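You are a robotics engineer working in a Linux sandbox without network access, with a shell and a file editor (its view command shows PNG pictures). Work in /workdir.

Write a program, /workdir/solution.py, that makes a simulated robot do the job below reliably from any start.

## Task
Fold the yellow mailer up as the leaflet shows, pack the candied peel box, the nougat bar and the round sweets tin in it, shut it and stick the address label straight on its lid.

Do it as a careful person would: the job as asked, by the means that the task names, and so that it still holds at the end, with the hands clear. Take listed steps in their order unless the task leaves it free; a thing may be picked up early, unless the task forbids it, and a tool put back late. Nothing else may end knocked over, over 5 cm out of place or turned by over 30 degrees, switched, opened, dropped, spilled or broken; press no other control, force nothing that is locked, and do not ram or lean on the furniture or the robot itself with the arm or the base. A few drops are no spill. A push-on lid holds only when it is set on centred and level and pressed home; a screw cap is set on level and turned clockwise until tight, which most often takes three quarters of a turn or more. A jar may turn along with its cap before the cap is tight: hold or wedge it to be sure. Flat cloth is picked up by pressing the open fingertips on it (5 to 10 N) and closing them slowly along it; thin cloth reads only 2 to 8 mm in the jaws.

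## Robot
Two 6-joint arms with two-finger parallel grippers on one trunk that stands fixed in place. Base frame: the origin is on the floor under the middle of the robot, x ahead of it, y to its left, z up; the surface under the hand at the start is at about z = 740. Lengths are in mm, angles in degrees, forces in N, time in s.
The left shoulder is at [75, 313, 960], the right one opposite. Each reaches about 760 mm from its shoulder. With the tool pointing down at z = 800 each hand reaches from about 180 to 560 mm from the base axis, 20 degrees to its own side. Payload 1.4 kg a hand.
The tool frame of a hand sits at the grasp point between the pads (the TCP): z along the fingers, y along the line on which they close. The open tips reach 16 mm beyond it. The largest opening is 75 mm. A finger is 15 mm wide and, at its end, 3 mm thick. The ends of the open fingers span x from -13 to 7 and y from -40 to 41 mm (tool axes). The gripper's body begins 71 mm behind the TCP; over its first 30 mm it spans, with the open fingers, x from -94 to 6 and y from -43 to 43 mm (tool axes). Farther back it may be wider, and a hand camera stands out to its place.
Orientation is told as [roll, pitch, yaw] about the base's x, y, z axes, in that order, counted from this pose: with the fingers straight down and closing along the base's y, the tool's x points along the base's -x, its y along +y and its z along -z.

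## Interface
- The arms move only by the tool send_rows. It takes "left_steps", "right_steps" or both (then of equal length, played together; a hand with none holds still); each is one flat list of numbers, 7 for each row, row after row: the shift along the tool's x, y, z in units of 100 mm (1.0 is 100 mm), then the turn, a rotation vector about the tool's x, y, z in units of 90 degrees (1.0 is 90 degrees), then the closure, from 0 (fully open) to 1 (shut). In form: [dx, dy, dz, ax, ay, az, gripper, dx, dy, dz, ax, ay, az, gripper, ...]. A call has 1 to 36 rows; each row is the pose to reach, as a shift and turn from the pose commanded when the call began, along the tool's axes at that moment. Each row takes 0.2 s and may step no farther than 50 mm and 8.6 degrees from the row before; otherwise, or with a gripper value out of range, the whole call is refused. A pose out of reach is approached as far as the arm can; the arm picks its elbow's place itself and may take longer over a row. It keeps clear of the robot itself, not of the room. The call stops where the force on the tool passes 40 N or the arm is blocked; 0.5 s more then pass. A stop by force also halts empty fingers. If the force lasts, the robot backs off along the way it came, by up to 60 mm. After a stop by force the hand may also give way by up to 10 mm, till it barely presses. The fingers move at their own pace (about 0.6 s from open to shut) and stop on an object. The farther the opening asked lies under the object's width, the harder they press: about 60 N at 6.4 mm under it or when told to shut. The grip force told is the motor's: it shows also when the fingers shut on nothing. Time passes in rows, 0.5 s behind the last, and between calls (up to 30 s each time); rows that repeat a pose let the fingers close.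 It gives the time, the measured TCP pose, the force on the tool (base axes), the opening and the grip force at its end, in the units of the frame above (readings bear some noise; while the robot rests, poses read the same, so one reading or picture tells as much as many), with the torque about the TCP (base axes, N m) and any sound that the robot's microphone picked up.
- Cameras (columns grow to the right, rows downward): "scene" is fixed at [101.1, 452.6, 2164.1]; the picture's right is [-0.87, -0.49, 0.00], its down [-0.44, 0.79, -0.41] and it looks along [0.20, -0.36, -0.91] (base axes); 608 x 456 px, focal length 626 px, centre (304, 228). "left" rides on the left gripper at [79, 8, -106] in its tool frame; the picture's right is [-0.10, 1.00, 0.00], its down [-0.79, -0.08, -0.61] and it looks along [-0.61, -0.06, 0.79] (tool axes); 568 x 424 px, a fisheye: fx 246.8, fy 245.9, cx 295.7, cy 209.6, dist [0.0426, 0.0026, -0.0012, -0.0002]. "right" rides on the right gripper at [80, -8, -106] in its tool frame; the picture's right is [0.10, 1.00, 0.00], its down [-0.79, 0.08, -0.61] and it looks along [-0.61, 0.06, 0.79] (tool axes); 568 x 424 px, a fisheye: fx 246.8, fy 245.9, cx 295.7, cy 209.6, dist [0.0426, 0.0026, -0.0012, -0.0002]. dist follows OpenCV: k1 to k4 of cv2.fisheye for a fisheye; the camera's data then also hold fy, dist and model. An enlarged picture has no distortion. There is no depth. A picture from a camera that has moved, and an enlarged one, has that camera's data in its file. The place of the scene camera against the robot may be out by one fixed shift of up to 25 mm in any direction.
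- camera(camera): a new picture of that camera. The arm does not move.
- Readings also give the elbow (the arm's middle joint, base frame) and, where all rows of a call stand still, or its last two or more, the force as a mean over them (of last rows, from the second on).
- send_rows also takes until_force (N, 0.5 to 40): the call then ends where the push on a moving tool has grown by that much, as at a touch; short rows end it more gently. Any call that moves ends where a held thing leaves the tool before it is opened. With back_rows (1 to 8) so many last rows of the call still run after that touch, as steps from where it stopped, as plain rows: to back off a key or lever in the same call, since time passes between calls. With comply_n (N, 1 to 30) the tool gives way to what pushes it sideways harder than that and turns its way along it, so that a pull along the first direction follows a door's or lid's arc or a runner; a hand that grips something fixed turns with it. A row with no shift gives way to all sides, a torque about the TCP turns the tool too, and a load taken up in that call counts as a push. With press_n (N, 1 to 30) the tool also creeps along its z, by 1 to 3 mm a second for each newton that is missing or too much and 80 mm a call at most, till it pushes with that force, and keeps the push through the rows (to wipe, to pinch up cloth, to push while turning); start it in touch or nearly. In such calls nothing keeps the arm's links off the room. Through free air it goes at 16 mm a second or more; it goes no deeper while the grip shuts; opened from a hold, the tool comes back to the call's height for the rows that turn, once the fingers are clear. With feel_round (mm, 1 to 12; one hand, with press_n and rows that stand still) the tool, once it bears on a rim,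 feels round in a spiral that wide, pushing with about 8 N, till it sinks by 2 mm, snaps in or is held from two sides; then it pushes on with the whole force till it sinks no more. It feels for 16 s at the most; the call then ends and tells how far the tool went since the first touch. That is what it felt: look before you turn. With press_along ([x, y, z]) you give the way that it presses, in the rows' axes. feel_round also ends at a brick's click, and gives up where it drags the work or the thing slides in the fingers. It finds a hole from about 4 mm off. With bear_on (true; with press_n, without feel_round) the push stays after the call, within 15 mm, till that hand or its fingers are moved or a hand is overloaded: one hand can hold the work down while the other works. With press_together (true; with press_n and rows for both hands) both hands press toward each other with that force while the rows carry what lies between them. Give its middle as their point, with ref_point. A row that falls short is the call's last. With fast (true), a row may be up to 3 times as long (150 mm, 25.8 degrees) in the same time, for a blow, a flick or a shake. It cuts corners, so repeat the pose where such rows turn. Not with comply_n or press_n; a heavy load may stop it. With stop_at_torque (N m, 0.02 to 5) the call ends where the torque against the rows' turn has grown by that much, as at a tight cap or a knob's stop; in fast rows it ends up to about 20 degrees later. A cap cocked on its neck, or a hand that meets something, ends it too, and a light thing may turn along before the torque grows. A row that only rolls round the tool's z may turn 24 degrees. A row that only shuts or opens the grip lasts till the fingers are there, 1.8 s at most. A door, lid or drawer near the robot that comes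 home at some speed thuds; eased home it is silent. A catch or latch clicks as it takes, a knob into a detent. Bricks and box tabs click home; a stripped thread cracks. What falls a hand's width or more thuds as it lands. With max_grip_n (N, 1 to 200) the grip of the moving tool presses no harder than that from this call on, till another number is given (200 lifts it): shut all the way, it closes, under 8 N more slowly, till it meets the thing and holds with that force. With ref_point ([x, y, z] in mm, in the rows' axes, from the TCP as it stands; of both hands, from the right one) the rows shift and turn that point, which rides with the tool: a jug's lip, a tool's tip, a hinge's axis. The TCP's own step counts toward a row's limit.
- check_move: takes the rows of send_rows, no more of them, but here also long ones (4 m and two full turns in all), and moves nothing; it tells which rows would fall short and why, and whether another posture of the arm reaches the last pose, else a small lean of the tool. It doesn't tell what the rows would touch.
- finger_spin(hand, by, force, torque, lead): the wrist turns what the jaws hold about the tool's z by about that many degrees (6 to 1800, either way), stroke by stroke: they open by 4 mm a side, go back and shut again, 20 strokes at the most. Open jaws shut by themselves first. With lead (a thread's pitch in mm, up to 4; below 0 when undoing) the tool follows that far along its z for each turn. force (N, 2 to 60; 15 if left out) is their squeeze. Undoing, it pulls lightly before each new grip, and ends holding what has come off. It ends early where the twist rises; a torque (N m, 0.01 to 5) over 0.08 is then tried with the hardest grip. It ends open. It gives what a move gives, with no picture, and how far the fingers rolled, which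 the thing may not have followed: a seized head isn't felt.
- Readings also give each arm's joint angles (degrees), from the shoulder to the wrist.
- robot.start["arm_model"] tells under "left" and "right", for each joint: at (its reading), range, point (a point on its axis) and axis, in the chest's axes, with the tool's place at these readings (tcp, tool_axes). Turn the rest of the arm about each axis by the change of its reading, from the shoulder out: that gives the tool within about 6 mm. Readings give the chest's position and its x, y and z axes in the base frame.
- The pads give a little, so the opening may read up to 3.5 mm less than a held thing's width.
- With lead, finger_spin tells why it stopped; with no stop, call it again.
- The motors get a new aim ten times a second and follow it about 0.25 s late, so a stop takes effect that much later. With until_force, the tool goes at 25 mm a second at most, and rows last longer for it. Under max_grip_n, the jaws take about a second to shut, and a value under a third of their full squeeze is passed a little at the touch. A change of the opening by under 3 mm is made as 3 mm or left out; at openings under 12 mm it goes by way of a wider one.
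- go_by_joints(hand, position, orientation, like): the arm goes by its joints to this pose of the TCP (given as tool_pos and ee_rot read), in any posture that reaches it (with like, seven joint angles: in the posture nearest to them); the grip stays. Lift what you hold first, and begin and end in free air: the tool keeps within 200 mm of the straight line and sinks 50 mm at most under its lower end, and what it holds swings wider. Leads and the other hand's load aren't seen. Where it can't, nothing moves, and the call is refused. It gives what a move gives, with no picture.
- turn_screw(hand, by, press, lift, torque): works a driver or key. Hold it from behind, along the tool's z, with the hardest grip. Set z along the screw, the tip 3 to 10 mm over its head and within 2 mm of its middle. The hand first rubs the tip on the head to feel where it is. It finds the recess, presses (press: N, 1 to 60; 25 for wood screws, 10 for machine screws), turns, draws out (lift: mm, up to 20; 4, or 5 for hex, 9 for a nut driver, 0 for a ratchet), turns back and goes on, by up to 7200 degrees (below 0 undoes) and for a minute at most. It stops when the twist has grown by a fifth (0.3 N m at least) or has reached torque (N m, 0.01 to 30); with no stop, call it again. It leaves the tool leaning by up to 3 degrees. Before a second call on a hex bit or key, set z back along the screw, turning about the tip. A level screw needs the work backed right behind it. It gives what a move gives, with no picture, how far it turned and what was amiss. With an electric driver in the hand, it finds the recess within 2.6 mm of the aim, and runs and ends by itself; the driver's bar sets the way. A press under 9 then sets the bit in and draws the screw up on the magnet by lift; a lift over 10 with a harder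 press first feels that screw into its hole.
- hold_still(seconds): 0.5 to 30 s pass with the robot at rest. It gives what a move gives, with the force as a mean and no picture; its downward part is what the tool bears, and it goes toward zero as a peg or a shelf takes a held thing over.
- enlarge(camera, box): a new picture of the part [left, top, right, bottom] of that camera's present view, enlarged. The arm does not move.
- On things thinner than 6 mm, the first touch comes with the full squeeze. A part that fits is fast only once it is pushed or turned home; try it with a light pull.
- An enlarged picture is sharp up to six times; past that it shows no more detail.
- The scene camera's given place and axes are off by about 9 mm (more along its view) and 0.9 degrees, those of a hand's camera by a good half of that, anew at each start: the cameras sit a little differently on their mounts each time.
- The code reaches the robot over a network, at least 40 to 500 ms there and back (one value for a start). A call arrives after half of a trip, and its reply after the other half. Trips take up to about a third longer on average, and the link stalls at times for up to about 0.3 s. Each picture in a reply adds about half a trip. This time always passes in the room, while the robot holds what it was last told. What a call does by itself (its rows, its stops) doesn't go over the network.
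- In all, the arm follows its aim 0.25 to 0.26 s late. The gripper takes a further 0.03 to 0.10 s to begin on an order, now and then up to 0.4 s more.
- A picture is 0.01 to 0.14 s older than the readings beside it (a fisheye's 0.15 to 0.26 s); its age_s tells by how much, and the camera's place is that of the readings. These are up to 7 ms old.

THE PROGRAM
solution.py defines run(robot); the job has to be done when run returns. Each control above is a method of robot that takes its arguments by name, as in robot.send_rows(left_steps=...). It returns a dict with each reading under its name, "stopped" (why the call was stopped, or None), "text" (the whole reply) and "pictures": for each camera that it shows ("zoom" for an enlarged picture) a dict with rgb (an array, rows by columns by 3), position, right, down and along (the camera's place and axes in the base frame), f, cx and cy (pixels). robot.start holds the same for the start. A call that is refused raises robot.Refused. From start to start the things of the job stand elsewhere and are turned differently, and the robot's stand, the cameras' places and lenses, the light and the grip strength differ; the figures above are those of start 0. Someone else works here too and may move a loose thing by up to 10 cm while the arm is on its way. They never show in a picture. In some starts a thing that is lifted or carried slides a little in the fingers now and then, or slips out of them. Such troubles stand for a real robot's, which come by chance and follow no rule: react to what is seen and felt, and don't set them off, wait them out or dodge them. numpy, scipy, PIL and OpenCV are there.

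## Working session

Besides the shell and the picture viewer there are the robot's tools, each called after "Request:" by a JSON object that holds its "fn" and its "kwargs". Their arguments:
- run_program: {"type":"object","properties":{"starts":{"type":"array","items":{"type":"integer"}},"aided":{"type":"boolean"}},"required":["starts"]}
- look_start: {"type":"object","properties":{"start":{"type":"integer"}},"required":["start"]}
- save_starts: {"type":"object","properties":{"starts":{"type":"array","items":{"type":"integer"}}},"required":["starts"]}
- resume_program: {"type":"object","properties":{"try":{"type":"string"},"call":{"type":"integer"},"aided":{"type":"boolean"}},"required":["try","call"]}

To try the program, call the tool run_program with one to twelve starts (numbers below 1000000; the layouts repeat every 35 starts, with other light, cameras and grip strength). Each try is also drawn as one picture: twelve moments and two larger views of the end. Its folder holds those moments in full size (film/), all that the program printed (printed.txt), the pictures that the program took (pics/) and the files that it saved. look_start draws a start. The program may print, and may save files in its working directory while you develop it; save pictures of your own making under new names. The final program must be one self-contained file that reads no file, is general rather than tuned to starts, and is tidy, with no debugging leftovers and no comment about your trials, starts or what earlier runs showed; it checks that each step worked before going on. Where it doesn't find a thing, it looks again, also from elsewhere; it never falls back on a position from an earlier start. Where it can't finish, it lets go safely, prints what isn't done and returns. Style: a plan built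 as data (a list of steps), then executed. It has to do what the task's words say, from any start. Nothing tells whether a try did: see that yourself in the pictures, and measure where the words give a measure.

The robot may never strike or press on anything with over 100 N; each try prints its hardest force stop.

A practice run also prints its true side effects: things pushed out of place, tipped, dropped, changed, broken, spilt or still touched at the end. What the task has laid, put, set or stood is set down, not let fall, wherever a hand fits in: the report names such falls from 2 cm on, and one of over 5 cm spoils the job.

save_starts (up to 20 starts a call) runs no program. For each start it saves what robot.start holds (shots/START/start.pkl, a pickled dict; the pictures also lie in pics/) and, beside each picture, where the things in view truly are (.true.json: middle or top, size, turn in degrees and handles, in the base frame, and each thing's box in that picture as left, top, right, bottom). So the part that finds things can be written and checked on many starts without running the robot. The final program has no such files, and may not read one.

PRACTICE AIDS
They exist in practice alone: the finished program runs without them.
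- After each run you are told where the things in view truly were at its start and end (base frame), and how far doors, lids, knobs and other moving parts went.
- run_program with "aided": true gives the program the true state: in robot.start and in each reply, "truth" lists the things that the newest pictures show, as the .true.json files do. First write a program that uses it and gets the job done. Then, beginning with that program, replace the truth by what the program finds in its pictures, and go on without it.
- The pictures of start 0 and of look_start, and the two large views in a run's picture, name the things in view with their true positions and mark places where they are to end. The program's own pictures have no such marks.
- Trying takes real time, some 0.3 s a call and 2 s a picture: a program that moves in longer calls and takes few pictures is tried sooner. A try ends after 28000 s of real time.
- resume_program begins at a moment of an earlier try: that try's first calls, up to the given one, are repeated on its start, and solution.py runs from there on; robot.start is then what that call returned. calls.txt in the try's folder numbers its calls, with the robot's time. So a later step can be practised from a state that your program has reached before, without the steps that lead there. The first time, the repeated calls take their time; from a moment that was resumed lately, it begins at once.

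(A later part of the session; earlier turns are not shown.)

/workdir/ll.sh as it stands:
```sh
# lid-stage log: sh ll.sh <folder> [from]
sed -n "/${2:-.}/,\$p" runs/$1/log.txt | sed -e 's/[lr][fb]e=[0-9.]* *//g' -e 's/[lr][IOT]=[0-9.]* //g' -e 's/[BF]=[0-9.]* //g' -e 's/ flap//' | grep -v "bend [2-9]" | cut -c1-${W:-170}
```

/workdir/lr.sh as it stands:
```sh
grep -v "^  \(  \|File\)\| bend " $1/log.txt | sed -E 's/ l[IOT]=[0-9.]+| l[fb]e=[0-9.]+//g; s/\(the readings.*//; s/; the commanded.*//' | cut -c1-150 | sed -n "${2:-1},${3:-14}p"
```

```bash
cd /workdir; cat dev/lid.py dev/goods.py dev/label.py
```

```text
from fold import *

LID_HINGE = np.array([54, 74.35])      # v and z of the lid's crease
LID = 102.6                            # from there to the tuck's crease
LID_PRINT = rectangle(-70.5, 70.5, 132.3, 224.3)


def radial(angle, along, off=0.):
    """A step in v and z: along a panel that leans by this angle toward the robot, and off its outer face."""
    c, s = polar(angle, 1)
    return np.array([off * c - along * s, along * c + off * s])


def lid_grip_pose(side, back=0.):
    """The jaws on the upright lid, reaching in over a flat wing."""
    return hand_pose([side * 60, 54, 140], [0, 0, 1], side * 66) @ rigid(p=[0, 0, -back])


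def has_card(rig, side):
    return 1.2 < rig.arm[HAND[side]].width < 8


def hold_lid(rig, side):
    rig.arm[HAND[side]].point = TIP
    fly(rig, side, lid_grip_pose(side, 85), 50, 40, 3)
    rig.reach(80, 2, **{HAND[side]: rig.box @ lid_grip_pose(side)})
    go(rig, side, [Way(lid_grip_pose(side), gap=0)], 30, 5, max_grip_n=35)


def let_go_lid(rig, side):
    go(rig, side, [Way(lid_grip_pose(side), gap=30)], 30, 2)
    go(rig, side, [lid_grip_pose(side, 100)], 100)
    park(rig, side)


def squeeze_flap(rig, side, at, gaps, seconds):
    """With one finger behind the lid and the other on a flap, narrow the jaws and let the fold set."""
    arm = rig.arm[HAND[side]]
    go(rig, side, [Way(at(g), gap=g) for g in np.linspace(*gaps, 4)], 25, 2, max_grip_n=30); note(rig, 'squeezed')
    rig.wait(seconds); note(rig, 'dwelt', [arm.hand])


def wing_hand(side, u, v, y):
    """The jaws across the upright lid, reaching in from the side; `y` tells which point between them goes to u and v."""
    return aim([side * u, v, 132], side, 55, 4, 82, [0, side * y, 16])


def fold_wing(rig, side, gap=20, seconds=6):
    arm, wide = rig.arm[HAND[side]], 58
    at = lambda a, off=0.: wing_hand(side, *(np.add([76.6, 54], polar(-a, 41)) + polar(90 - a, 4.5 + off)), -wide / 2 - 1.2)
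    arm.point = np.array([0, -side * (wide / 2 + 1.2), 16])
    fly(rig, side, moved(at(0, 14), side * 40), wide, 10, 4, 20)
    rig.reach(90, 2.5, **{arm.hand: rig.box @ at(0, 14)})
    bend(rig, side, at, (0, 0, -side), (0, 30, 60, 90, 125), (0, -2.3, 0))
    squeeze_flap(rig, side, lambda g: wing_hand(side, np.interp(g, [20, 40], [42, 48]), 56.5, g / 2), (40, gap), seconds)
    go(rig, side, [Way(wing_hand(side, u, 60, g / 2), gap=g) for u, g in ((48, 44), (80, 48), (125, 48), (185, 48))], 80); note(rig, 'wing off', [arm.hand])


def tuck_hand(side, v, z, y, lean=0.):
    """The jaws across the lid, reaching down on it; `y` tells which point between them goes to v and z."""
    return hand_pose([-side * 10, v, z], [side, 0, 0], side * 40, lean, [0, -side * y, 16])


def fold_tuck(rig, side, gap=47, seconds=6, depth=20):
    """Fold the tuck no farther than it needs to get in: it has to spring against the front wall to keep the lid shut."""
    arm, ridge = rig.arm[HAND[side]], LID_HINGE + [0, LID]
    wide = 60
    at = lambda a, off=0.: tuck_hand(side, *ridge + radial(a, np.interp(a, [50, 100], [52, 46]), 4 + off), -wide / 2 - 1.2, np.interp(a, [0, 60], [-3, 0]))
    arm.point = np.array([0, side * (wide / 2 + 1.2), 16])
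    fly(rig, side, at(0, 14), wide, 5, 2.5, 100)
    bend(rig, side, at, (1, 0, 0), (0, 25, 50, 75, 102), (0, -3.5, 0))
    squeeze_flap(rig, side, lambda g: tuck_hand(side, 56.5, ridge[1] - depth, g / 2), (gap + 6, gap), seconds)
    go(rig, side, [Way(tuck_hand(side, 60, z, g / 2), gap=g) for z, g in ((160, 54), (185, 54), (228, 54))], 80)
    leave(rig, side, 0, 150); note(rig, 'tuck off', [arm.hand])


def sticks_out(rig, flap, angle):
    """Whether there is card where only this flap would be if it lay flat, rather than folded to that angle."""
    box = rig.mailer
    flat, folded = {**box.state, flap: 0}, {**box.state, flap: angle}
    view = rig.zoom(np.vstack(box.corners(flat)))
    votes = yellow_votes(view, rig.split)[box.silhouette(view, flat) > cv2.dilate(box.silhouette(view, folded), np.ones((15, 15)))]
    log('sticks', flap, np.sum(votes > 0), np.sum(votes < 0))
    return np.sum(votes > 0) > 2 * np.sum(votes < 0) + 150


def front_grip_pose(side, back=0.):
    return hand_pose([side * (18 + back / 3), -54, 36 + back], [side, 0, 0], side * 25, -min(back / 3, 12))


def hold_front(rig, side):
    """Grip the front wall and hold the box down by it."""
    rig.arm[HAND[side]].point = TIP
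    fly(rig, side, front_grip_pose(side, 50), 24, 5, 1.5, 60, [moved(front_grip_pose(side, 50), side * 140, -15, 30)])
    go(rig, side, [front_grip_pose(side, 30), front_grip_pose(side)], 70, 1)
    go(rig, side, [Way(front_grip_pose(side), gap=0)], 30, 5, max_grip_n=30)
    go(rig, side, [Way(front_grip_pose(side), -8 * UP)], 30)


def let_go_front(rig, side):
    go(rig, side, [front_grip_pose(side)], 30)
    go(rig, side, [Way(front_grip_pose(side), gap=24)], 30, 2)
    go(rig, side, [front_grip_pose(side, 30), front_grip_pose(side, 55), moved(front_grip_pose(side, 60), side * 130, -15, 10)], 100)
    park(rig, side)


def wall_top_pose(side, z):
    return aim([side * 83.5, -5, z], side, 38)


def hold_wall_top(rig, side):
    """Hold the box down with the shut fingertips on a side wall, outside of all that the lid sweeps."""
    rig.arm[HAND[side]].point = TIP
    fly(rig, side, wall_top_pose(side, 90), 0, 15, 1, 50)
    go(rig, side, [wall_top_pose(side, 77), Way(wall_top_pose(side, 77), (-side * 2.5, 0, -20))], 30)


def lid_way(side, lid, tuck=None, along=70, off=0., gap=OPEN, lean=0., push=0.):
    """One fingertip on the lid at this angle; the other, if an angle is given for the tuck, holds the tuck in."""
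    rear, force = LID_HINGE + radial(lid, along, 1.35 + off), radial(lid, 0, -push)
    if tuck:
        span = rear - (LID_HINGE + radial(lid, LID) + radial(lid + tuck, 36, 1.35))
        gap, lean = np.linalg.norm(span), -np.degrees(np.arctan2(span[1], span[0]))
        force = force + radial(lid + tuck, 0, (70 - tuck) / 15)
    return Way(hand_pose([-side * 5, *rear], [side, 0, 0], side * 30, lean, [6, -side * gap / 2, 16]), (0, *force), gap)


def tip_lid(rig, side, top=62):
    """Bend the lid forward with the shut fingers, so that it stays about half open."""
    arm = rig.arm[HAND[side]]
    arm.point = np.array([6, 0, 16.])
    at = lambda a, off=3., along=84: lid_way(side, a, None, along, off, 0, np.interp(a, [0, 30], [0, -8])).pose
    fly(rig, side, at(0, 16, 120), 0, 0, 3, 110)
    rig.reach(90, 2.5, **{arm.hand: rig.box @ at(0, 16)})
    bend(rig, side, at, (1, 0, 0), (0, 20, 42, top), (0, -2, 0))
    rig.wait(2); note(rig, 'tipped')
    go(rig, side, [at(45), at(32), raised(at(30), 30)], 80); note(rig, 'off')


def shut_lid(rig, side, tuck=120):
    arm = rig.arm[HAND[side]]
    arm.point = np.array([6, 0, 16.])
    way = lambda *a, **k: lid_way(side, *a, **k)
    travel(rig, side, [raised(way(34, off=6).pose, 50)], OPEN)
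    rig.reach(80, 2, **{arm.hand: rig.box @ way(34, off=6).pose}); note(rig, 'astride')
    go(rig, side, [way(34, gap=60, lean=-3), way(34, 102), way(35, tuck, push=0.8)], 30, 3); note(rig, 'pinched')
    for a in (44, 53, 62):
        go(rig, side, [way(a, tuck, push=(a - 22) / 16)], 40, 2); note(rig, f'lid {a}')
    for a, gap, lean in ((70, 42, -27), (77, 50, -17), (84, 60, -8), (90, 70, -3)):
        go(rig, side, [way(a, gap=gap, lean=lean, push=3.2)], 40, 2); note(rig, f'lid {a}')
    go(rig, side, [way(90, gap=70, lean=-3), raised(way(90, gap=70).pose, 70)], 50)


def presser_pose(side, u, v, z):
    return hand_pose([u, v, z], [side, 0, 0], side * 22, 0)


def press_lid_home(rig, side, force=10):
    at = lambda z: presser_pose(side, 0, -39, 75.7 + z)
    rig.arm[HAND[side]].point = TIP
    fly(rig, side, at(42), 0, 30, 1.5, 60)
    go(rig, side, [at(22), Way(at(0), -2 * UP), Way(at(0), -force * UP)], 30, 4)
    rig.wait(12); note(rig, 'pressed', [HAND[side]])
    go(rig, side, [Way(at(0), -2 * UP), at(10), at(45)], 40)


def printed_lid(view, state):
    """The mailer's state with the lid's angle and the place at which the frame printed on the lid lies best on the picture."""
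    lines = thin_lines(view, 1.6)
    points = np.pad(edge_samples(LID_PRINT, 6.)[0], ((0, 0), (0, 1)))
    shifts = np.array([(x, y, 0) for x in np.arange(-4, 4.1, 0.8) for y in np.arange(-4, 4.1, 0.8)])
    fits = []
    for lid in range(30, 93, 2):
        for yaw in state['yaw'] + np.arange(-2, 2.1, 0.8):
            at = apply(Mailer.frames({**state, 'B': 90.5, 'lid': lid, 'yaw': yaw})['lid'], points)
            scores = view.sample(lines, view.project(at + shifts[:, None])).mean(1)
            fits.append((scores.max(), lid, yaw, *shifts[scores.argmax(), :2]))
    score, lid, yaw, x, y = max(fits)
    log('lid', round(score, 2), lid, x.round(1), y.round(1), (yaw - state['yaw']).round(1))
    return {**state, 'lid': lid, 'yaw': yaw, 'x': state['x'] + x, 'y': state['y'] + y} if score > 0.2 else state


def see_lid(rig, angle, span):
    see(rig, lid=(angle, span))
    rig.mailer.state = printed_lid(rig.zoom(np.vstack(rig.mailer.corners(rig.mailer.state)), 6), rig.mailer.state)
    rig.box = rig.mailer.pose
    return rig.mailer.state['lid']
from lid import *
from things import *

LIKE = 0.58        # the likeness from which on a thing counts as seen


def around(middle, half, z):
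    return [(middle[0] + a * half, middle[1] + b * half, z) for a in (-1, 1) for b in (-1, 1)]


def look_closely(rig, thing, pose):
    return fit_thing(rig.zoom(around(pose[:2, 3], max(np.abs(thing.patches[0][1]).max(), 75) + 15, pose[2, 3])), thing, pose)


def find(rig, thing, side):
    """The pose of a thing's top on this side of the table. Where it isn't seen, the arm there moves out of the way, and at last looks itself."""
    hand, middle = HAND[side], (430, -350 * side)
    for camera, pose in [('scene', swung(hand, 35)), ('scene', swung(hand, -65)), (hand, swung(hand, -30, 70, 15)), (hand, swung(hand, 10, 70, 15))]:
        rig.move(250, 3, **{hand: rig.route(hand, pose)})
        view = rig.zoom(around(middle, 260, TABLE), 0) if camera == 'scene' else rig.look(hand)
        pose, likeness = fit_thing(view, thing, spot(view, thing, middle, 350))
        if camera == 'scene' and likeness > LIKE - 0.15:
            pose, likeness = look_closely(rig, thing, pose)
        note_thing(rig, f'find {camera}', thing, pose, likeness)
        if likeness > LIKE:
            return pose
    raise Trouble(f'the {thing.name} is not to be seen')


# How a thing is packed: its width in the jaws, the turns at which they fit on it, how far from its middle they take it, and where
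# its foot goes in the mailer.
Good = namedtuple('Good', 'thing width turns ahead place')
SWEETS_TIN = Good(TIN, 53, range(0, 360, 15), 0, flat_pose(35, -5, -90, CARD + 3) @ rigid(rot([1, 0, 0], 8)))
PEEL_BOX = Good(PEEL, 50, (0, 180), 7, flat_pose(-28, 2, -90, CARD) @ rigid(rot([1, 0, 0], -2)))
NOUGAT_BAR = Good(NOUGAT, 34, (0, 180), 0, flat_pose(3, -6, 180, CARD + 17) @ rigid(rot([1, 0, 0], -5)))


def holding_pose(good, z=0.):
    """The hand on a thing that is `z` above where it stands; it leans so that its fingers go into the mailer."""
    return hand_pose([good.ahead, 0, 6.5 + z], [1, 0, 0], 28)


def beside_mailer(good):
    """Where the hand passes on its way to and from the open mailer, clear of the lid's wing."""
    T = good.place @ holding_pose(good)
    return moved(T, *(np.array([-215, -20, 115]) - apply(T, TIP)))


def in_mailer(rig, pose):
    return bool(np.all(np.abs(apply(inv(rig.mailer.pose), pose[:3, 3])[:2]) < [66, 42]))


def holds(rig, good):
    return abs(rig.arm['left'].width - good.width + 1) < 5


def hover_look(rig, thing, pose):
    """Where the left hand's camera sees a thing that is near this pose; None if it isn't there."""
    rig.wait(0.5)
    view, yaw = rig.look('left'), int(untwist(pose)[5])
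    pose, likeness = fit_thing(view, thing, spot(view, thing, pose[:2, 3], 90, range(yaw - 12, yaw + 13, 6)), 6)
    note_thing(rig, 'hover', thing, pose, likeness)
    return pose if likeness > LIKE - 0.08 else None


def pick_up(rig, good, pose):
    """Look at a thing from above, feel for what it stands on, and lift it; tells whether the jaws have it."""
    arm, thing, gap = rig.arm['left'], good.thing, min(good.width + 22, OPEN)
    foot = lambda turn: pose @ flat_pose(0, 0, turn, -thing.depth)

    def spare(turn):
        poses = [foot(turn) @ holding_pose(good, z) for z in (0, 100)]
        free = min(min(arm.margin(T), clearance(T, gap, rig.mailer.pose, (-140, -56, 0), (140, 60, 245))) for T in poses)
        return min(free, 22) - 4 * foot(turn)[0, 0]
    turn = max(good.turns, key=spare)
    rig.box, arm.point = foot(turn), TIP
    fly(rig, -1, holding_pose(good, 60), gap, 40, 3)
    pose = hover_look(rig, thing, pose)
    if pose is not None:
        rig.box = foot(turn)
        rig.reach(70, 1.5, left=[rig.box @ holding_pose(good, z) for z in (40, 24)])
        again = hover_look(rig, thing, pose)
        pose = pose if again is None or np.linalg.norm((again - pose)[:2, 3]) < 22 else None
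    if pose is not None:
        go(rig, -1, [Way(holding_pose(good, -4), -3 * UP)], 30, 3)
        height = apply(inv(rig.box), arm.tip)[2] - 3
        note(rig, 'down', ['left'])
        if height < 13:
            rig.box = raised(rig.box, height)
            go(rig, -1, [holding_pose(good)], 30, 2)
            go(rig, -1, [Way(holding_pose(good), gap=0)], 30, 6, max_grip_n=5)
            note(rig, 'shut', ['left'])
            if not holds(rig, good):
                go(rig, -1, [Way(holding_pose(good), gap=OPEN)], 30, 3)
    go(rig, -1, [holding_pose(good, 30), holding_pose(good, 100)], 80)
    return arm.gap == 0 and holds(rig, good)


def put_in(rig, good):
    """Carry a thing over the mailer's wall, set it down inside and let go; tells whether it was felt to get there."""
    arm, arrived = rig.arm['left'], False
    at = lambda z, v=0.: moved(good.place @ holding_pose(good), 0, v, z)
    high = 98 - good.place[2, 3]
    rig.box = rig.mailer.pose
    rig.move(160, left=rig.route('left', rig.box @ beside_mailer(good)))
    if holds(rig, good):
        see(rig)
        rig.reach(110, 1.5, left=[rig.box @ T for T in (at(high + 8, -12), at(high - 8, -3))])
        note(rig, 'over', ['left'])
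        if holds(rig, good):
            go(rig, -1, [at(14)], 55, 1)
            go(rig, -1, [Way(at(-1), -2 * UP)], 25, 3)
            note(rig, 'set', ['left'])
            sunk = np.clip((inv(rig.box) @ arm.pose - at(0))[2, 3], -4, 20)
            go(rig, -1, [at(sunk)], 25)
            arrived = holds(rig, good) and sunk < 15
            go(rig, -1, [Way(at(sunk), gap=good.width + 7)], 25, 4)
            note(rig, 'open', ['left'])
            go(rig, -1, [at(30 + sunk)], 35)
        go(rig, -1, [at(high - 8, -3), at(high + 8, -12), beside_mailer(good)], 110)
    go(rig, -1, [Way(beside_mailer(good), gap=OPEN)])
    return arrived


def pack(rig, good):
    pose = find(rig, good.thing, -1)
    if in_mailer(rig, pose):
        return True
    if not pick_up(rig, good, pose):
        return False
    arrived = put_in(rig, good)
    park(rig, -1)
    see(rig)
    thing = lying_on(good.thing, CARD_COLOUR)
    view = rig.zoom(around(rig.box[:2, 3], 100, TABLE + 20))
    pose, likeness = fit_thing(view, thing, spot(view, thing._replace(top=good.place[2, 3] + thing.depth), rig.box[:2, 3], 100))
    note_thing(rig, 'packed', thing, pose, likeness)
    return in_mailer(rig, pose) if likeness > LIKE - 0.15 else arrived
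from goods import *

FEEDER = np.array([(-60, -16, -75), (60, 102, -1)])       # its corners, from the label
LABEL_PLACE = flat_pose(20, 2.7, 0, 75.7)                 # on the shut mailer
Grip = namedtuple('Grip', 'side turn camera taking laying')    # how the jaws lie on the label, and their pitch for taking and laying it


def label_way(grip, pitch, v, z, gap=0):
    """The jaws astride the label's near end, with the tip of the lower finger's pad at this place."""
    R = rot([1, 0, 0], -pitch) @ rot([0, 0, 1], grip.turn)
    return Way(tool_pose([0, v, z] + R @ [0, 0, gap / 2], R @ [0, 1, 0], R @ [grip.camera, 0, 0]), gap=gap)


def taking_ways(grip, pitch):
    """Look, get the lower pad under the overhanging end, bend the end up till it lies on the pad, shut, lift."""
    c, s = polar(pitch, 1)
    wide = max(30, (10 * s + 7) / c)
    at = lambda bent, off: (-20 - polar(bent, 20)[0] + 10 * c + off * s, polar(bent, 20)[1] - 10 * s + off * c)
    under = at(0, -6)
    return [label_way(grip, pitch, *place) for place in [
        (-56, 14, wide), (-48, under[1], wide), (*under, wide), (*at(0, 1), wide), (*at(pitch / 3, 1), wide), (*at(pitch * 2 / 3, 1), wide * 2 / 3),
        (*at(pitch, 0), 14), at(pitch, 0), (-20, 35), (-20, 90)]]


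def laying_ways(grip, pitch, free=70.):
    """Hover, touch the far end down and sink, leaving the label a little slack; then open and draw the fingers out."""
    reach, rise = polar(pitch, free)
    sinking = [(40 - free + short * (free - reach) + slack, height * rise)
               for height, short, slack in ((1, 1, -1), (0.85, 0.69, -1), (0.69, 0.47, 0), (0.42, 0.28, 1.5))]
    v, z = sinking[-1]
    return [label_way(grip, pitch, *at) for at in [(39 - reach, rise + 16), *sinking, (v, z - 2, 14), (v - 20, z, 14), (v - 26, z + 14, 14)]]


def choose_grip(rig, label, yaws):
    """The flattest and straightest way for a hand both to take the label and to lay it, and by which of `yaws` to turn the mailer for that."""
    def flattest(grip, ways, pitches, frame, block):
        def cost(pitch):
            poses = [(frame @ way.pose, way.gap) for way in ways(grip, pitch)]
            spare = min(min(rig.arm[HAND[grip.side]].margin(T) - 11, clearance(T, gap, frame, *block) - 4) for T, gap in poses[:2] + poses[-3:])
            return max(pitch, 36 + pitch / 4) + 8 * max(-spare, 0)
        return min((cost(pitch), pitch) for pitch in pitches)
    choices = []
    for grip in (Grip(side, turn, camera, 0, 0) for side, camera in ((1, 1), (1, -1), (-1, -1)) for turn in range(-60, 61, 15)):
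        taking = flattest(grip, taking_ways, range(24, 73, 6), label, FEEDER)
        for yaw in yaws if taking[0] < 250 else ():
            place = rig.mailer.pose @ flat_pose(0, yaw * 0.7, yaw, 0) @ LABEL_PLACE
            laying = flattest(grip, laying_ways, range(30, 67, 6), place, ((-110, -58, -76), (70, 54, 0)))
            choices.append((taking[0] + laying[0] + grip.turn ** 2 / 100 + 15 * bool(yaw) + yaw / 10,
                            grip._replace(taking=taking[1], laying=laying[1]), yaw))
    if not choices:
        raise Trouble('no hand reaches the label')
    return min(choices)


def turn_mailer(rig, target):
    slide(rig, [between(rig.box, target, t) for t in (0.5, 1)], lambda side, off, z: aim([side * (92 + 1.5 * off), 0, 35 + 0.7 * z], side, 35, -10 - 10 * side),
          lambda side: np.array([-side * 4., 0, 0]))


def take_label(rig, grip, label):
    """Tells whether the label was where it had been seen."""
    arm, ways = rig.arm[HAND[grip.side]], taking_ways(grip, grip.taking)
    rig.box, arm.point = label, TIP
    fly(rig, grip.side, ways[0].pose, ways[0].gap, 60, 2)
    rig.wait(0.5)
    view = rig.look(arm.hand)
    white = whiteness(view, label[:3, 3])
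    rig.box, share = max((fit_outline(view, white, label @ rigid(p=[u, v, 0]), LABEL.patches[1][1], [8, 8, 5, 0, 0, 3], (12, 6, 3, 2))
                          for u in (0, -18, 18) for v in (0, -14, 14)), key=lambda fit: fit[1])
    note_thing(rig, f'hand {untwist(inv(label) @ rig.box)}', LABEL, rig.box, share)
    if share < 0.45:
        leave(rig, grip.side, 60, 0)
        return False
    rig.reach(40, 1, **{arm.hand: rig.box @ ways[1].pose})
    go(rig, grip.side, ways[2:3], 20, 2); note(rig, 'under', [arm.hand])
    go(rig, grip.side, ways[3:7], 20, 2); note(rig, 'bent', [arm.hand])
    go(rig, grip.side, ways[7:8], 20, 6, max_grip_n=20); note(rig, 'shut', [arm.hand])
    go(rig, grip.side, ways[8:], 35); note(rig, 'lifted', [arm.hand])
    return True


def label_in_hand(rig, grip):
    """How the far end of the label that hangs over its place is shifted and turned from where it should be; None if it isn't there."""
    end = rigid(p=[0, 37, 13])
    hanging = rig.box @ end @ rigid(rot([1, 0, 0], -grip.laying - 3)) @ rigid(p=[0, -40, 0])
    view = rig.zoom(around(hanging[:2, 3], 70, hanging[2, 3]))
    pose, share = fit_outline(view, whiteness(view, hanging[:3, 3]), hanging, LABEL.patches[1][1], [6, 6, 2, 4, 1.5, 8], (14, 7, 3, 2))
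    seen = inv(rig.box) @ pose @ rigid(p=[0, 40, 0])
    off = flat_pose(*seen[:2, 3], np.degrees(np.arctan2(seen[1, 0], seen[0, 0])), end[2, 3]) @ inv(end)
    note_thing(rig, f'hanging {untwist(off)}', LABEL, pose, share)
    return off if share > 0.4 else None


def lay_label(rig, grip, feeder):
    """Tells whether there was a label to lay."""
    side, ways = grip.side, laying_ways(grip, grip.laying)
    at, beside = lambda z: presser_pose(-side, 0, 22, z), presser_pose(-side, -side * 110, 45, 50)
    rig.box = rig.mailer.pose @ LABEL_PLACE
    rig.arm[HAND[-side]].point = TIP
    fly(rig, side, ways[0].pose, 0, 28, 1)
    off = label_in_hand(rig, grip)
    if off is not None:
        ways = [way._replace(pose=inv(off) @ way.pose) for way in ways]
        rig.reach(40, 1, **{HAND[side]: rig.box @ ways[0].pose})
    elif look_closely(rig, LABEL, feeder)[1] > LIKE + 0.15:
        leave(rig, side, 40, 0)
        park(rig, side)
        return False
    go(rig, side, ways[1:5], 25, 3); note(rig, 'laid', [HAND[side]])
    fly(rig, -side, at(14), 0, 4, 2, 25, [beside])
    go(rig, -side, [at(0), Way(at(0), -6 * UP)], 30, 3); note(rig, 'held')
    go(rig, side, ways[5:6], 25, 3)
    go(rig, side, ways[6:], 25, 2); note(rig, 'off', [HAND[side]])
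    go(rig, -side, [at(0), at(15), beside], 80)
    park(rig, -side)
    go(rig, side, [raised(ways[0].pose, 15)], 80)
    park(rig, side)
    return True


def stick_label(rig):
    label = find(rig, LABEL, 1)
    park(rig, 1)
    see_lid(rig, 90, 3)
    cost, grip, yaw = choose_grip(rig, label, (0, 15, 28))
    log('grip', cost, grip, yaw)
    if yaw:
        turn_mailer(rig, rig.box @ flat_pose(0, yaw * 0.7, yaw, 0))
        see_lid(rig, 90, 3)
        cost, grip, yaw = choose_grip(rig, label, (0,))
        log('grip', cost, grip, yaw)
    return take_label(rig, grip, label) and lay_label(rig, grip, label)


def label_on_lid(rig):
    if see_lid(rig, 90, 3) < 83:
        raise Trouble('the lid has come open')
    place, thing = rig.box @ LABEL_PLACE, lying_on(LABEL, CARD_COLOUR)
    view = rig.zoom(around(rig.box[:2, 3], 115, place[2, 3]))
    label, likeness = fit_thing(view, thing, spot(view, thing, rig.box[:2, 3], 115))
    note_thing(rig, f'stuck {untwist(inv(place) @ label)}', LABEL, label, likeness)
    if likeness < LIKE:
        raise Trouble('the label is not to be seen on the lid')
    return label


def press_label(rig):
    rig.box = label_on_lid(rig)
    at = lambda v, z: presser_pose(-1, 0, v, z)
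    fly(rig, -1, at(30, 14), 0, 40, 2)
    for v in (30, 10, -10, -30):
        go(rig, -1, [at(v, 14)], 50, 1)
        go(rig, -1, [at(v, 0), Way(at(v, 0), -6 * UP)], 30, 4); note(rig, f'press {v}', ['left'])
        go(rig, -1, [at(v, 0), at(v, 14)], 50)
    leave(rig, -1, 50, 60)
    park(rig, -1)
    if abs(untwist(inv(label_on_lid(rig)) @ rig.box)[5]) > 10:
        raise Trouble('the label is not straight')
    return True
```

```bash
cd /workdir; sh lr.sh runs/079_start49 | cut -c1-260 | grep -v "bend \|press 3 \|^   miss" | tail -90
```

```text
291 roll r:(139,-10,83) e(-1,1,1) L(48,-30) w60.1 f3 | box=405,14,-90,t0 rI=54 rO=54 rT=8.9 rfe=92 
292 roll r:(86,-16,84) e(-1,0,5) L(49,-30) w74.8 f3 | box=405,14,-90,t0 rI=50 rO=84 rT=7.5 rbe=94 rfe=92 
293 roll r:(64,-16,61) e(-3,-0,2) L(31,-30) w65.0 f0 | box=405,14,-90,t0 rI=86 rO=90 rT=13 rbe=94 rfe=92 
294 roll r:(70,-12,44) e(-0,-0,-1) L(15,-30) w54.0 f3 | box=405,14,-90,t0 rI=119 rO=88 rT=11 rbe=94 rfe=92 
   !295 send_rows stopped in row 5 (right hand): the held thing left the tool
297 roll r:(79,-6,30) e(-2,-2,1) L(1,-29) w24.2 f4 | box=405,14,-90,t0 rI=131 rO=90 rT=32 rbe=90 rfe=90 
   !300 send_rows None ["right hand out of reach, approached as far as the arm can: row 1 (row 1: the arm can't take that pose from this posture; shor
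   !303 send_rows stopped in row 5 (right hand): the held thing left the tool
   !305 send_rows None ['heard: click, click']
305 press 20 None 0.0 r:(82,-41,76) e(-2,0,-1) L(1,-27) w9.9 f20 | box=405,14,-90,t0 rI=99 rO=90 rT=81 rbe=90 rfe=90 
306 press 29 13 0.0 r:(82,-44,71) e(-2,-3,-6) L(1,-26) w12.7 f29 | box=405,14,-90,t0 rI=90 rO=90 rT=90 rbe=90 rfe=90 
```

View /workdir/runs/079_start49/film.png

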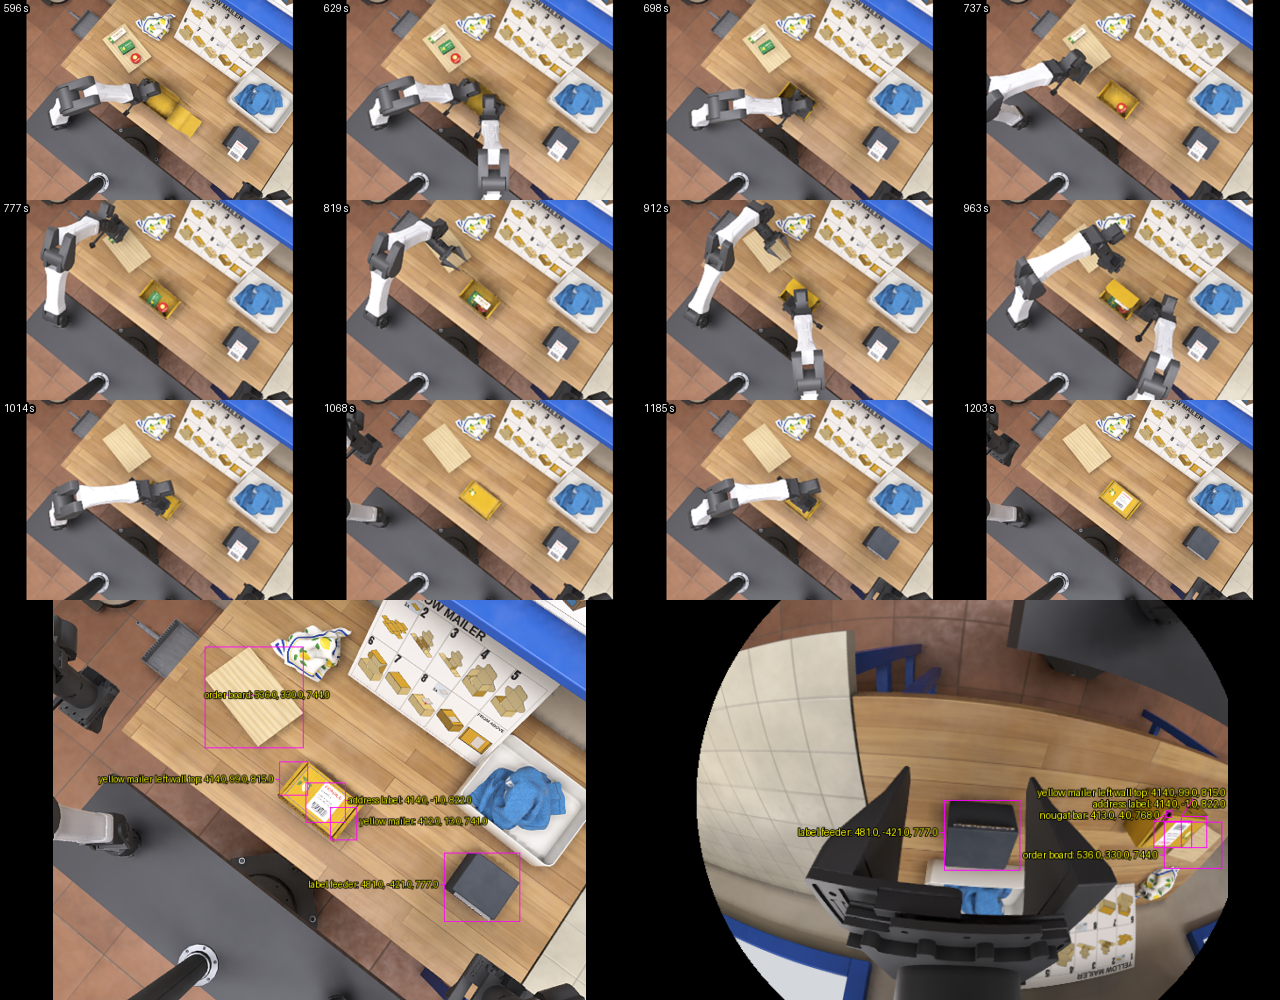

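```bash
cd /workdir; cat lr.sh; sed -n '/== 19/,$p' runs/079_start49/log.txt | grep -v "bend \|^   miss\|left the tool" | sed 's/ [lr][IOT]=[0-9.]*//g; s/ [lr][fb]e=[0-9]*//g' | cut -c1-200
```

```text
grep -v "^  \(  \|File\)\| bend " $1/log.txt | sed -E 's/ l[IOT]=[0-9.]+| l[fb]e=[0-9.]+//g; s/\(the readings.*//; s/; the commanded.*//' | cut -c1-150 | sed -n "${2:-1},${3:-14}p"
== 19 pack the nougat bar call 417 t=811.9 box=415,18,-92,t0
== 20 hold the lid upright call 422 t=825.4 B=89 F=89 box=412,17,-92,t0
434 squeezed l:(-58,50,142) e(2,-4,2) L(-66,2) w2.2 f1 r:(-7,-4,159) e(3,-6,2) L(40,2) w47.7 f2 | B=89 box=409,15,-93,t1 lid=3.2 tuck flap=120 
435 dwelt r:(-7,-4,159) e(3,-6,2) L(40,2) w47.7 f2 | B=89 box=409,15,-94,t1 lid=2.9 tuck flap=120 
437 tuck off r:(141,4,227) e(1,2,-1) L(40,-1) w53.8 f4 | B=89 box=409,15,-94,t0 lid=2.0 tuck flap=69 
sticks tuck 29 168
== 21 fold the tuck flap in call 439 t=858.4 B=89 F=90 box=409,15,-94,t0 lid=2.0 tuck flap=69
448 squeezed l:(-58,51,143) e(2,-3,3) L(-66,2) w2.2 f1 r:(50,14,129) e(2,-3,2) L(55,6) w21.6 f5 | B=89 box=409,16,-93,t0 rW=157 tuck flap=69 
449 dwelt r:(50,14,129) e(2,-3,2) L(55,6) w21.6 f5 | B=89 box=409,16,-93,t0 rW=157 tuck flap=69 
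450 wing off r:(190,10,129) e(-3,3,3) L(55,3) w48.4 f3 | B=89 box=409,16,-93,t0 rW=93 tuck flap=69 
sticks rW 0 869
== 22 fold the lid's right wing in call 452 t=887.6 B=89 box=409,16,-93,t0 rW=93 tuck flap=69
== 23 hold the front wall call 458 t=899.8 F=91 box=412,15,-93,t0 tuck flap=69
462 SEE 0.89 x=407 y=11 yaw=-93 lid=1 tuck=73 lW=-32 rW=80 | B=89 F=90 box=412,15,-92,t0 rW=93
== 24 let go of the lid call 462 t=907.0 B=89 F=90 box=412,15,-92,t0 rW=93
474 squeezed l:(-50,14,127) e(-2,-3,-0) L(-55,6) w20.2 f3 r:(16,-53,37) e(-0,-2,1) L(25,1) w2.2 f7 | F=90 box=411,15,-91,t0 lW=155 lid=3.5 tuck flap=69 
475 dwelt l:(-50,14,127) e(-2,-3,-0) L(-55,7) w20.2 f4 | F=90 box=411,15,-91,t0 lW=155 lid=3.5 tuck flap=69 
476 wing off l:(-192,8,126) e(1,1,0) L(-55,5) w48.7 f4 | B=89 F=90 box=411,15,-91,t0 rW=93 
sticks lW 0 956
== 25 fold the lid's left wing in call 478 t=939.5 B=89 F=90 box=411,15,-91,t0 rW=93
483 SEE 0.92 x=406 y=8 yaw=-92 lid=2 tuck=68 lW=91 rW=78 | box=411,13,-92,t0 lW=91
== 26 let go of the front wall call 483 t=948.3 box=411,13,-92,t0 lW=91
497 tipped l:(3,-18,120) e(-2,0,2) L(-30,-8) w0.0 f4 r:(81,-4,80) e(-2,1,3) L(39,-1) w0.0 f21 | F=90 box=411,13,-92,t0 lW=91 lid=59 rW=93 tuck flap=69 
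498 off l:(9,17,185) e(4,1,6) L(-31,-9) w0.0 f2 r:(81,-4,80) e(-2,1,3) L(39,-1) w0.0 f22 | B=91 F=90 box=411,13,-92,t0 lid=33 rW=93 tuck flap=69 
502 astride l:(6,-17,136) e(1,-0,-0) L(-30,0) w75.0 f1 r:(81,-4,80) e(-2,1,3) L(39,-1) w0.0 f21 | F=90 box=411,13,-92,t0 lW=91 lid=36 rW=93 tuck flap=81 
503 pinched l:(4,-3,127) e(-1,0,-2) L(-30,-9) w37.1 f5 r:(81,-4,80) e(-2,1,3) L(39,-1) w0.0 f21 | box=411,13,-92,t0 lW=91 lid=42 rW=93 tuck flap=124 
504 lid 44 l:(4,-10,117) e(-1,1,-3) L(-30,-18) w37.0 f3 r:(81,-4,80) e(-2,1,3) L(39,-1) w0.0 f21 | F=90 box=411,13,-92,t0 lW=91 lid=49 rW=93 tuck flap=123 
505 lid 53 l:(4,-16,106) e(-1,1,-3) L(-30,-28) w37.1 f2 r:(81,-4,80) e(-2,1,3) L(39,-1) w0.0 f22 | F=90 box=411,13,-92,t0 lW=91 lid=58 rW=93 tuck flap=123 
506 lid 62 l:(5,-20,93) e(0,2,-4) L(-30,-37) w37.1 f5 r:(81,-4,80) e(-2,1,3) L(39,-1) w0.0 f21 | F=90 box=411,13,-92,t0 lW=91 lid=66 rW=93 tuck flap=123 
507 lid 70 l:(7,-28,87) e(2,2,-3) L(-30,-27) w40.7 f3 r:(81,-4,80) e(-2,1,3) L(39,-1) w0.0 f23 | F=90 box=411,13,-92,t0 lW=91 lid=73 rW=93 tuck flap=110 
508 lid 77 l:(6,-35,80) e(1,3,-4) L(-30,-18) w51.2 f3 r:(81,-4,80) e(-2,1,3) L(39,-1) w0.0 f22 | F=90 box=411,13,-92,t0 lW=91 lid=80 rW=93 tuck flap=99 
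509 lid 84 l:(5,-39,79) e(-0,6,0) L(-30,-9) w59.9 f5 r:(81,-4,80) e(-2,1,3) L(39,-1) w0.0 f22 | F=90 box=411,13,-92,t0 lW=91 lid=82 rW=93 tuck flap=97 
510 lid 90 l:(5,-41,80) e(0,10,6) L(-30,-5) w69.9 f9 r:(81,-4,80) e(-2,1,3) L(39,-1) w0.0 f22 | F=90 box=411,13,-92,t0 lW=91 lid=83 rW=93 tuck flap=96 
514 SEE 0.95 x=406 y=9 yaw=-92 lid=85 | box=411,13,-92,t0
lid 0.75 84 0.8 0.8 -0.4
== 27 tuck the lid in call 515 t=1006.5 box=411,13,-92,t0
522 pressed l:(-1,-40,89) e(-1,-1,13) L(-22,-0) w0.0 f20 | F=90 box=411,13,-92,t0 lW=91 lid=84 rW=93 tuck flap=96 
525 SEE 0.97 x=410 y=8 yaw=-92 lid=81 | box=411,13,-92,t0
lid 0.74 82 -3.2 0.8 -0.4
FAILED latch_lid
532 pressed l:(0,-40,89) e(-0,-1,13) L(-22,-0) w0.0 f20 | F=90 box=411,13,-92,t0 lW=91 lid=84 rW=93 tuck flap=96 
535 SEE 0.95 x=406 y=8 yaw=-92 lid=85 | box=411,13,-92,t0
lid 0.75 84 0.8 0.8 -0.4
== 28 press the lid home call 536 t=1068.4 box=411,13,-92,t0
539 THING find scene  label 0.97 429,-422,815,-91 | 438,-421,814-816,y-90,t0
541 SEE 0.93 x=406 y=8 yaw=-92 lid=86 | box=411,13,-92,t0
lid 0.73 84 1.6 0.8 -0.4
grip 105.0 Grip(side=1, turn=0, camera=1, taking=60, laying=36) 0
547 THING hand [ 3.8 -2.4  0.4  0.   0.   0. ]  label 0.97 427,-425,815,-91 | 438,-421,814-816,y-90,t0
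551 under r:(2,-29,-6) e(2,-2,-2) L(-0,-29) w31.2 f2 | box=411,13,-92,t0 rW=93 438,-421,814-816,y-90,t0
552 bent r:(2,-26,7) e(2,-7,-5) L(-0,-28) w15.3 f2 | box=411,13,-92,t0 rW=93 439,-421,815-826,y-90,t0
553 shut r:(2,-22,16) e(2,3,7) L(-1,-31) w0.4 f2 | box=411,13,-92,t0 rW=93 445,-421,815-839,y-90,t0
554 lifted r:(0,-19,90) e(0,1,0) L(-0,-30) w0.4 f1 | box=411,13,-92,t0 rW=93 433,-420,842-913,y-90,t62
559 THING hanging [-0.8  1.7  0.   0.   0.  -0.7]  label 0.91 417,-11,853,-94 | 421,-6,827-878,y-93,t40
561 laid r:(-3,-28,20) e(-4,-2,3) L(2,-54) w0.4 f2 | F=90 box=412,13,-92,t0 lW=91 lid=83 rW=93 tuck flap=96 417,-2,817-840,y-92,t7
567 held l:(-1,20,7) e(-1,-2,7) L(-22,-0) w0.0 f13 r:(-3,-28,19) e(-4,-2,2) L(1,-54) w0.4 f3 | B=90 F=90 box=412,13,-92,t0 lid=83 rW=93 tuck flap=96 417,-2,817-840,y-92,t7
569 off r:(-1,-49,36) e(-2,-1,-1) L(2,-54) w14.4 f3 | B=90 F=90 box=412,13,-92,t0 lW=91 lid=83 rW=93 tuck flap=96 414,-1,817-829,y-92,t7
== 29 lay the address label on the lid call 573 t=1134.5 box=412,13,-92,t0
574 SEE 0.90 x=406 y=9 yaw=-92 lid=86 | box=412,13,-92,t0
lid 0.73 82 0.8 0.8 0.4
FAILED Traceback (most recent call last):
  File "/workdir/dev/steps.py", line 227, in carry_out
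    if step(rig, *args):
       ~~~~^^^^^^^^^^^^
  File "/workdir/dev/label.py", line 148, in press_label
    rig.box = label_on_lid(rig)
              ~~~~~~~~~~~~^^^^^
  File "/workdir/dev/label.py", line 137, in label_on_lid
    raise Trouble('the lid has come open')
ctl.Trouble: the lid has come open

584 SEE 0.95 x=410 y=9 yaw=-92 | box=412,13,-92,t0
585 SEE 0.90 x=406 y=9 yaw=-93 lid=90 | box=412,13,-92,t0
lid 0.74 82 0.8 0.8 0.4
FAILED Traceback (most recent call last):
  File "/workdir/dev/steps.py", line 227, in carry_out
    if step(rig, *args):
       ~~~~^^^^^^^^^^^^
  File "/workdir/dev/label.py", line 148, in press_label
    rig.box = label_on_lid(rig)
              ~~~~~~~~~~~~^^^^^
  File "/workdir/dev/label.py", line 137, in label_on_lid
    raise Trouble('the lid has come open')
ctl.Trouble: the lid has come open

595 SEE 0.95 x=410 y=9 yaw=-92 | box=412,13,-92,t0
596 SEE 0.90 x=406 y=9 yaw=-93 lid=86 | box=412,13,-92,t0
lid 0.74 82 0.8 0.8 0.4
FAILED Traceback (most recent call last):
  File "/workdir/dev/steps.py", line 227, in carry_out
    if step(rig, *args):
       ~~~~^^^^^^^^^^^^
  File "/workdir/dev/label.py", line 148, in press_label
    rig.box = label_on_lid(rig)
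              ~~~~~~~~~~~~^^^^^
  File "/workdir/dev/label.py", line 137, in label_on_lid
    raise Trouble('the lid has come open')
ctl.Trouble: the lid has come open

606 SEE 0.95 x=410 y=9 yaw=-92 | box=412,13,-92,t0
607 SEE 0.91 x=407 y=9 yaw=-92 lid=89 | box=412,13,-92,t0
lid 0.75 84 0.8 0.8 -0.4
609 THING stuck [-5.5  1.9 -0.7  0.   0.  -0.4]  label 0.83 411,-5,815,-93 | 414,-1,817-829,y-92,t7
616 press 30 l:(-1,28,6) e(-1,-2,6) L(-22,-0) w0.0 f9 | B=90 box=412,13,-92,t0 lW=91 lid=83 rW=93 tuck flap=96 414,-1,817-829,y-92,t7
619 press 10 l:(0,10,9) e(-0,0,9) L(-22,-1) w0.0 f11 | B=90 F=90 box=412,13,-92,t0 lW=91 lid=83 rW=93 tuck flap=96 414,-1,817-829,y-92,t7
622 press -10 l:(1,-9,11) e(1,1,11) L(-22,-1) w0.0 f13 | B=90 F=90 box=412,13,-92,t0 lW=91 lid=83 rW=93 tuck flap=96 414,-1,817-829,y-92,t7
625 press -30 l:(1,-31,13) e(1,-1,13) L(-22,-0) w0.0 f14 | B=90 F=90 box=412,13,-92,t0 lW=91 lid=83 rW=93 tuck flap=96 414,-1,817-827,y-92,t6
629 SEE 0.91 x=406 y=9 yaw=-92 lid=86 | box=412,13,-92,t0
lid 0.74 82 0.8 -0.0 0.4
FAILED Traceback (most recent call last):
  File "/workdir/dev/steps.py", line 227, in carry_out
    if step(rig, *args):
       ~~~~^^^^^^^^^^^^
  File "/workdir/dev/label.py", line 157, in press_label
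    if abs(untwist(inv(label_on_lid(rig)) @ rig.box)[5]) > 10:
                       ~~~~~~~~~~~~^^^^^
  File "/workdir/dev/label.py", line 137, in label_on_lid
    raise Trouble('the lid has come open')
ctl.Trouble: the lid has come open

FAILED 30 Traceback (most recent call last):
  File "/workdir/dev/harness.py", line 101, in execute
    import steps; steps.carry_out(rig, step, args, tries)
                  ~~~~~~~~~~~~~~~^^^^^^^^^^^^^^^^^^^^^^^^
  File "/workdir/dev/steps.py", line 227, in carry_out
    if step(rig, *args):
       ~~~~^^^^^^^^^^^^
  File "/workdir/dev/label.py", line 157, in press_label
    if abs(untwist(inv(label_on_lid(rig)) @ rig.box)[5]) > 10:
                       ~~~~~~~~~~~~^^^^^
  File "/workdir/dev/label.py", line 137, in label_on_lid
    raise Trouble('the lid has come open')
ctl.Trouble: the lid has come open

== stopped call 630 t=1195.0 box=412,13,-92,t0
```

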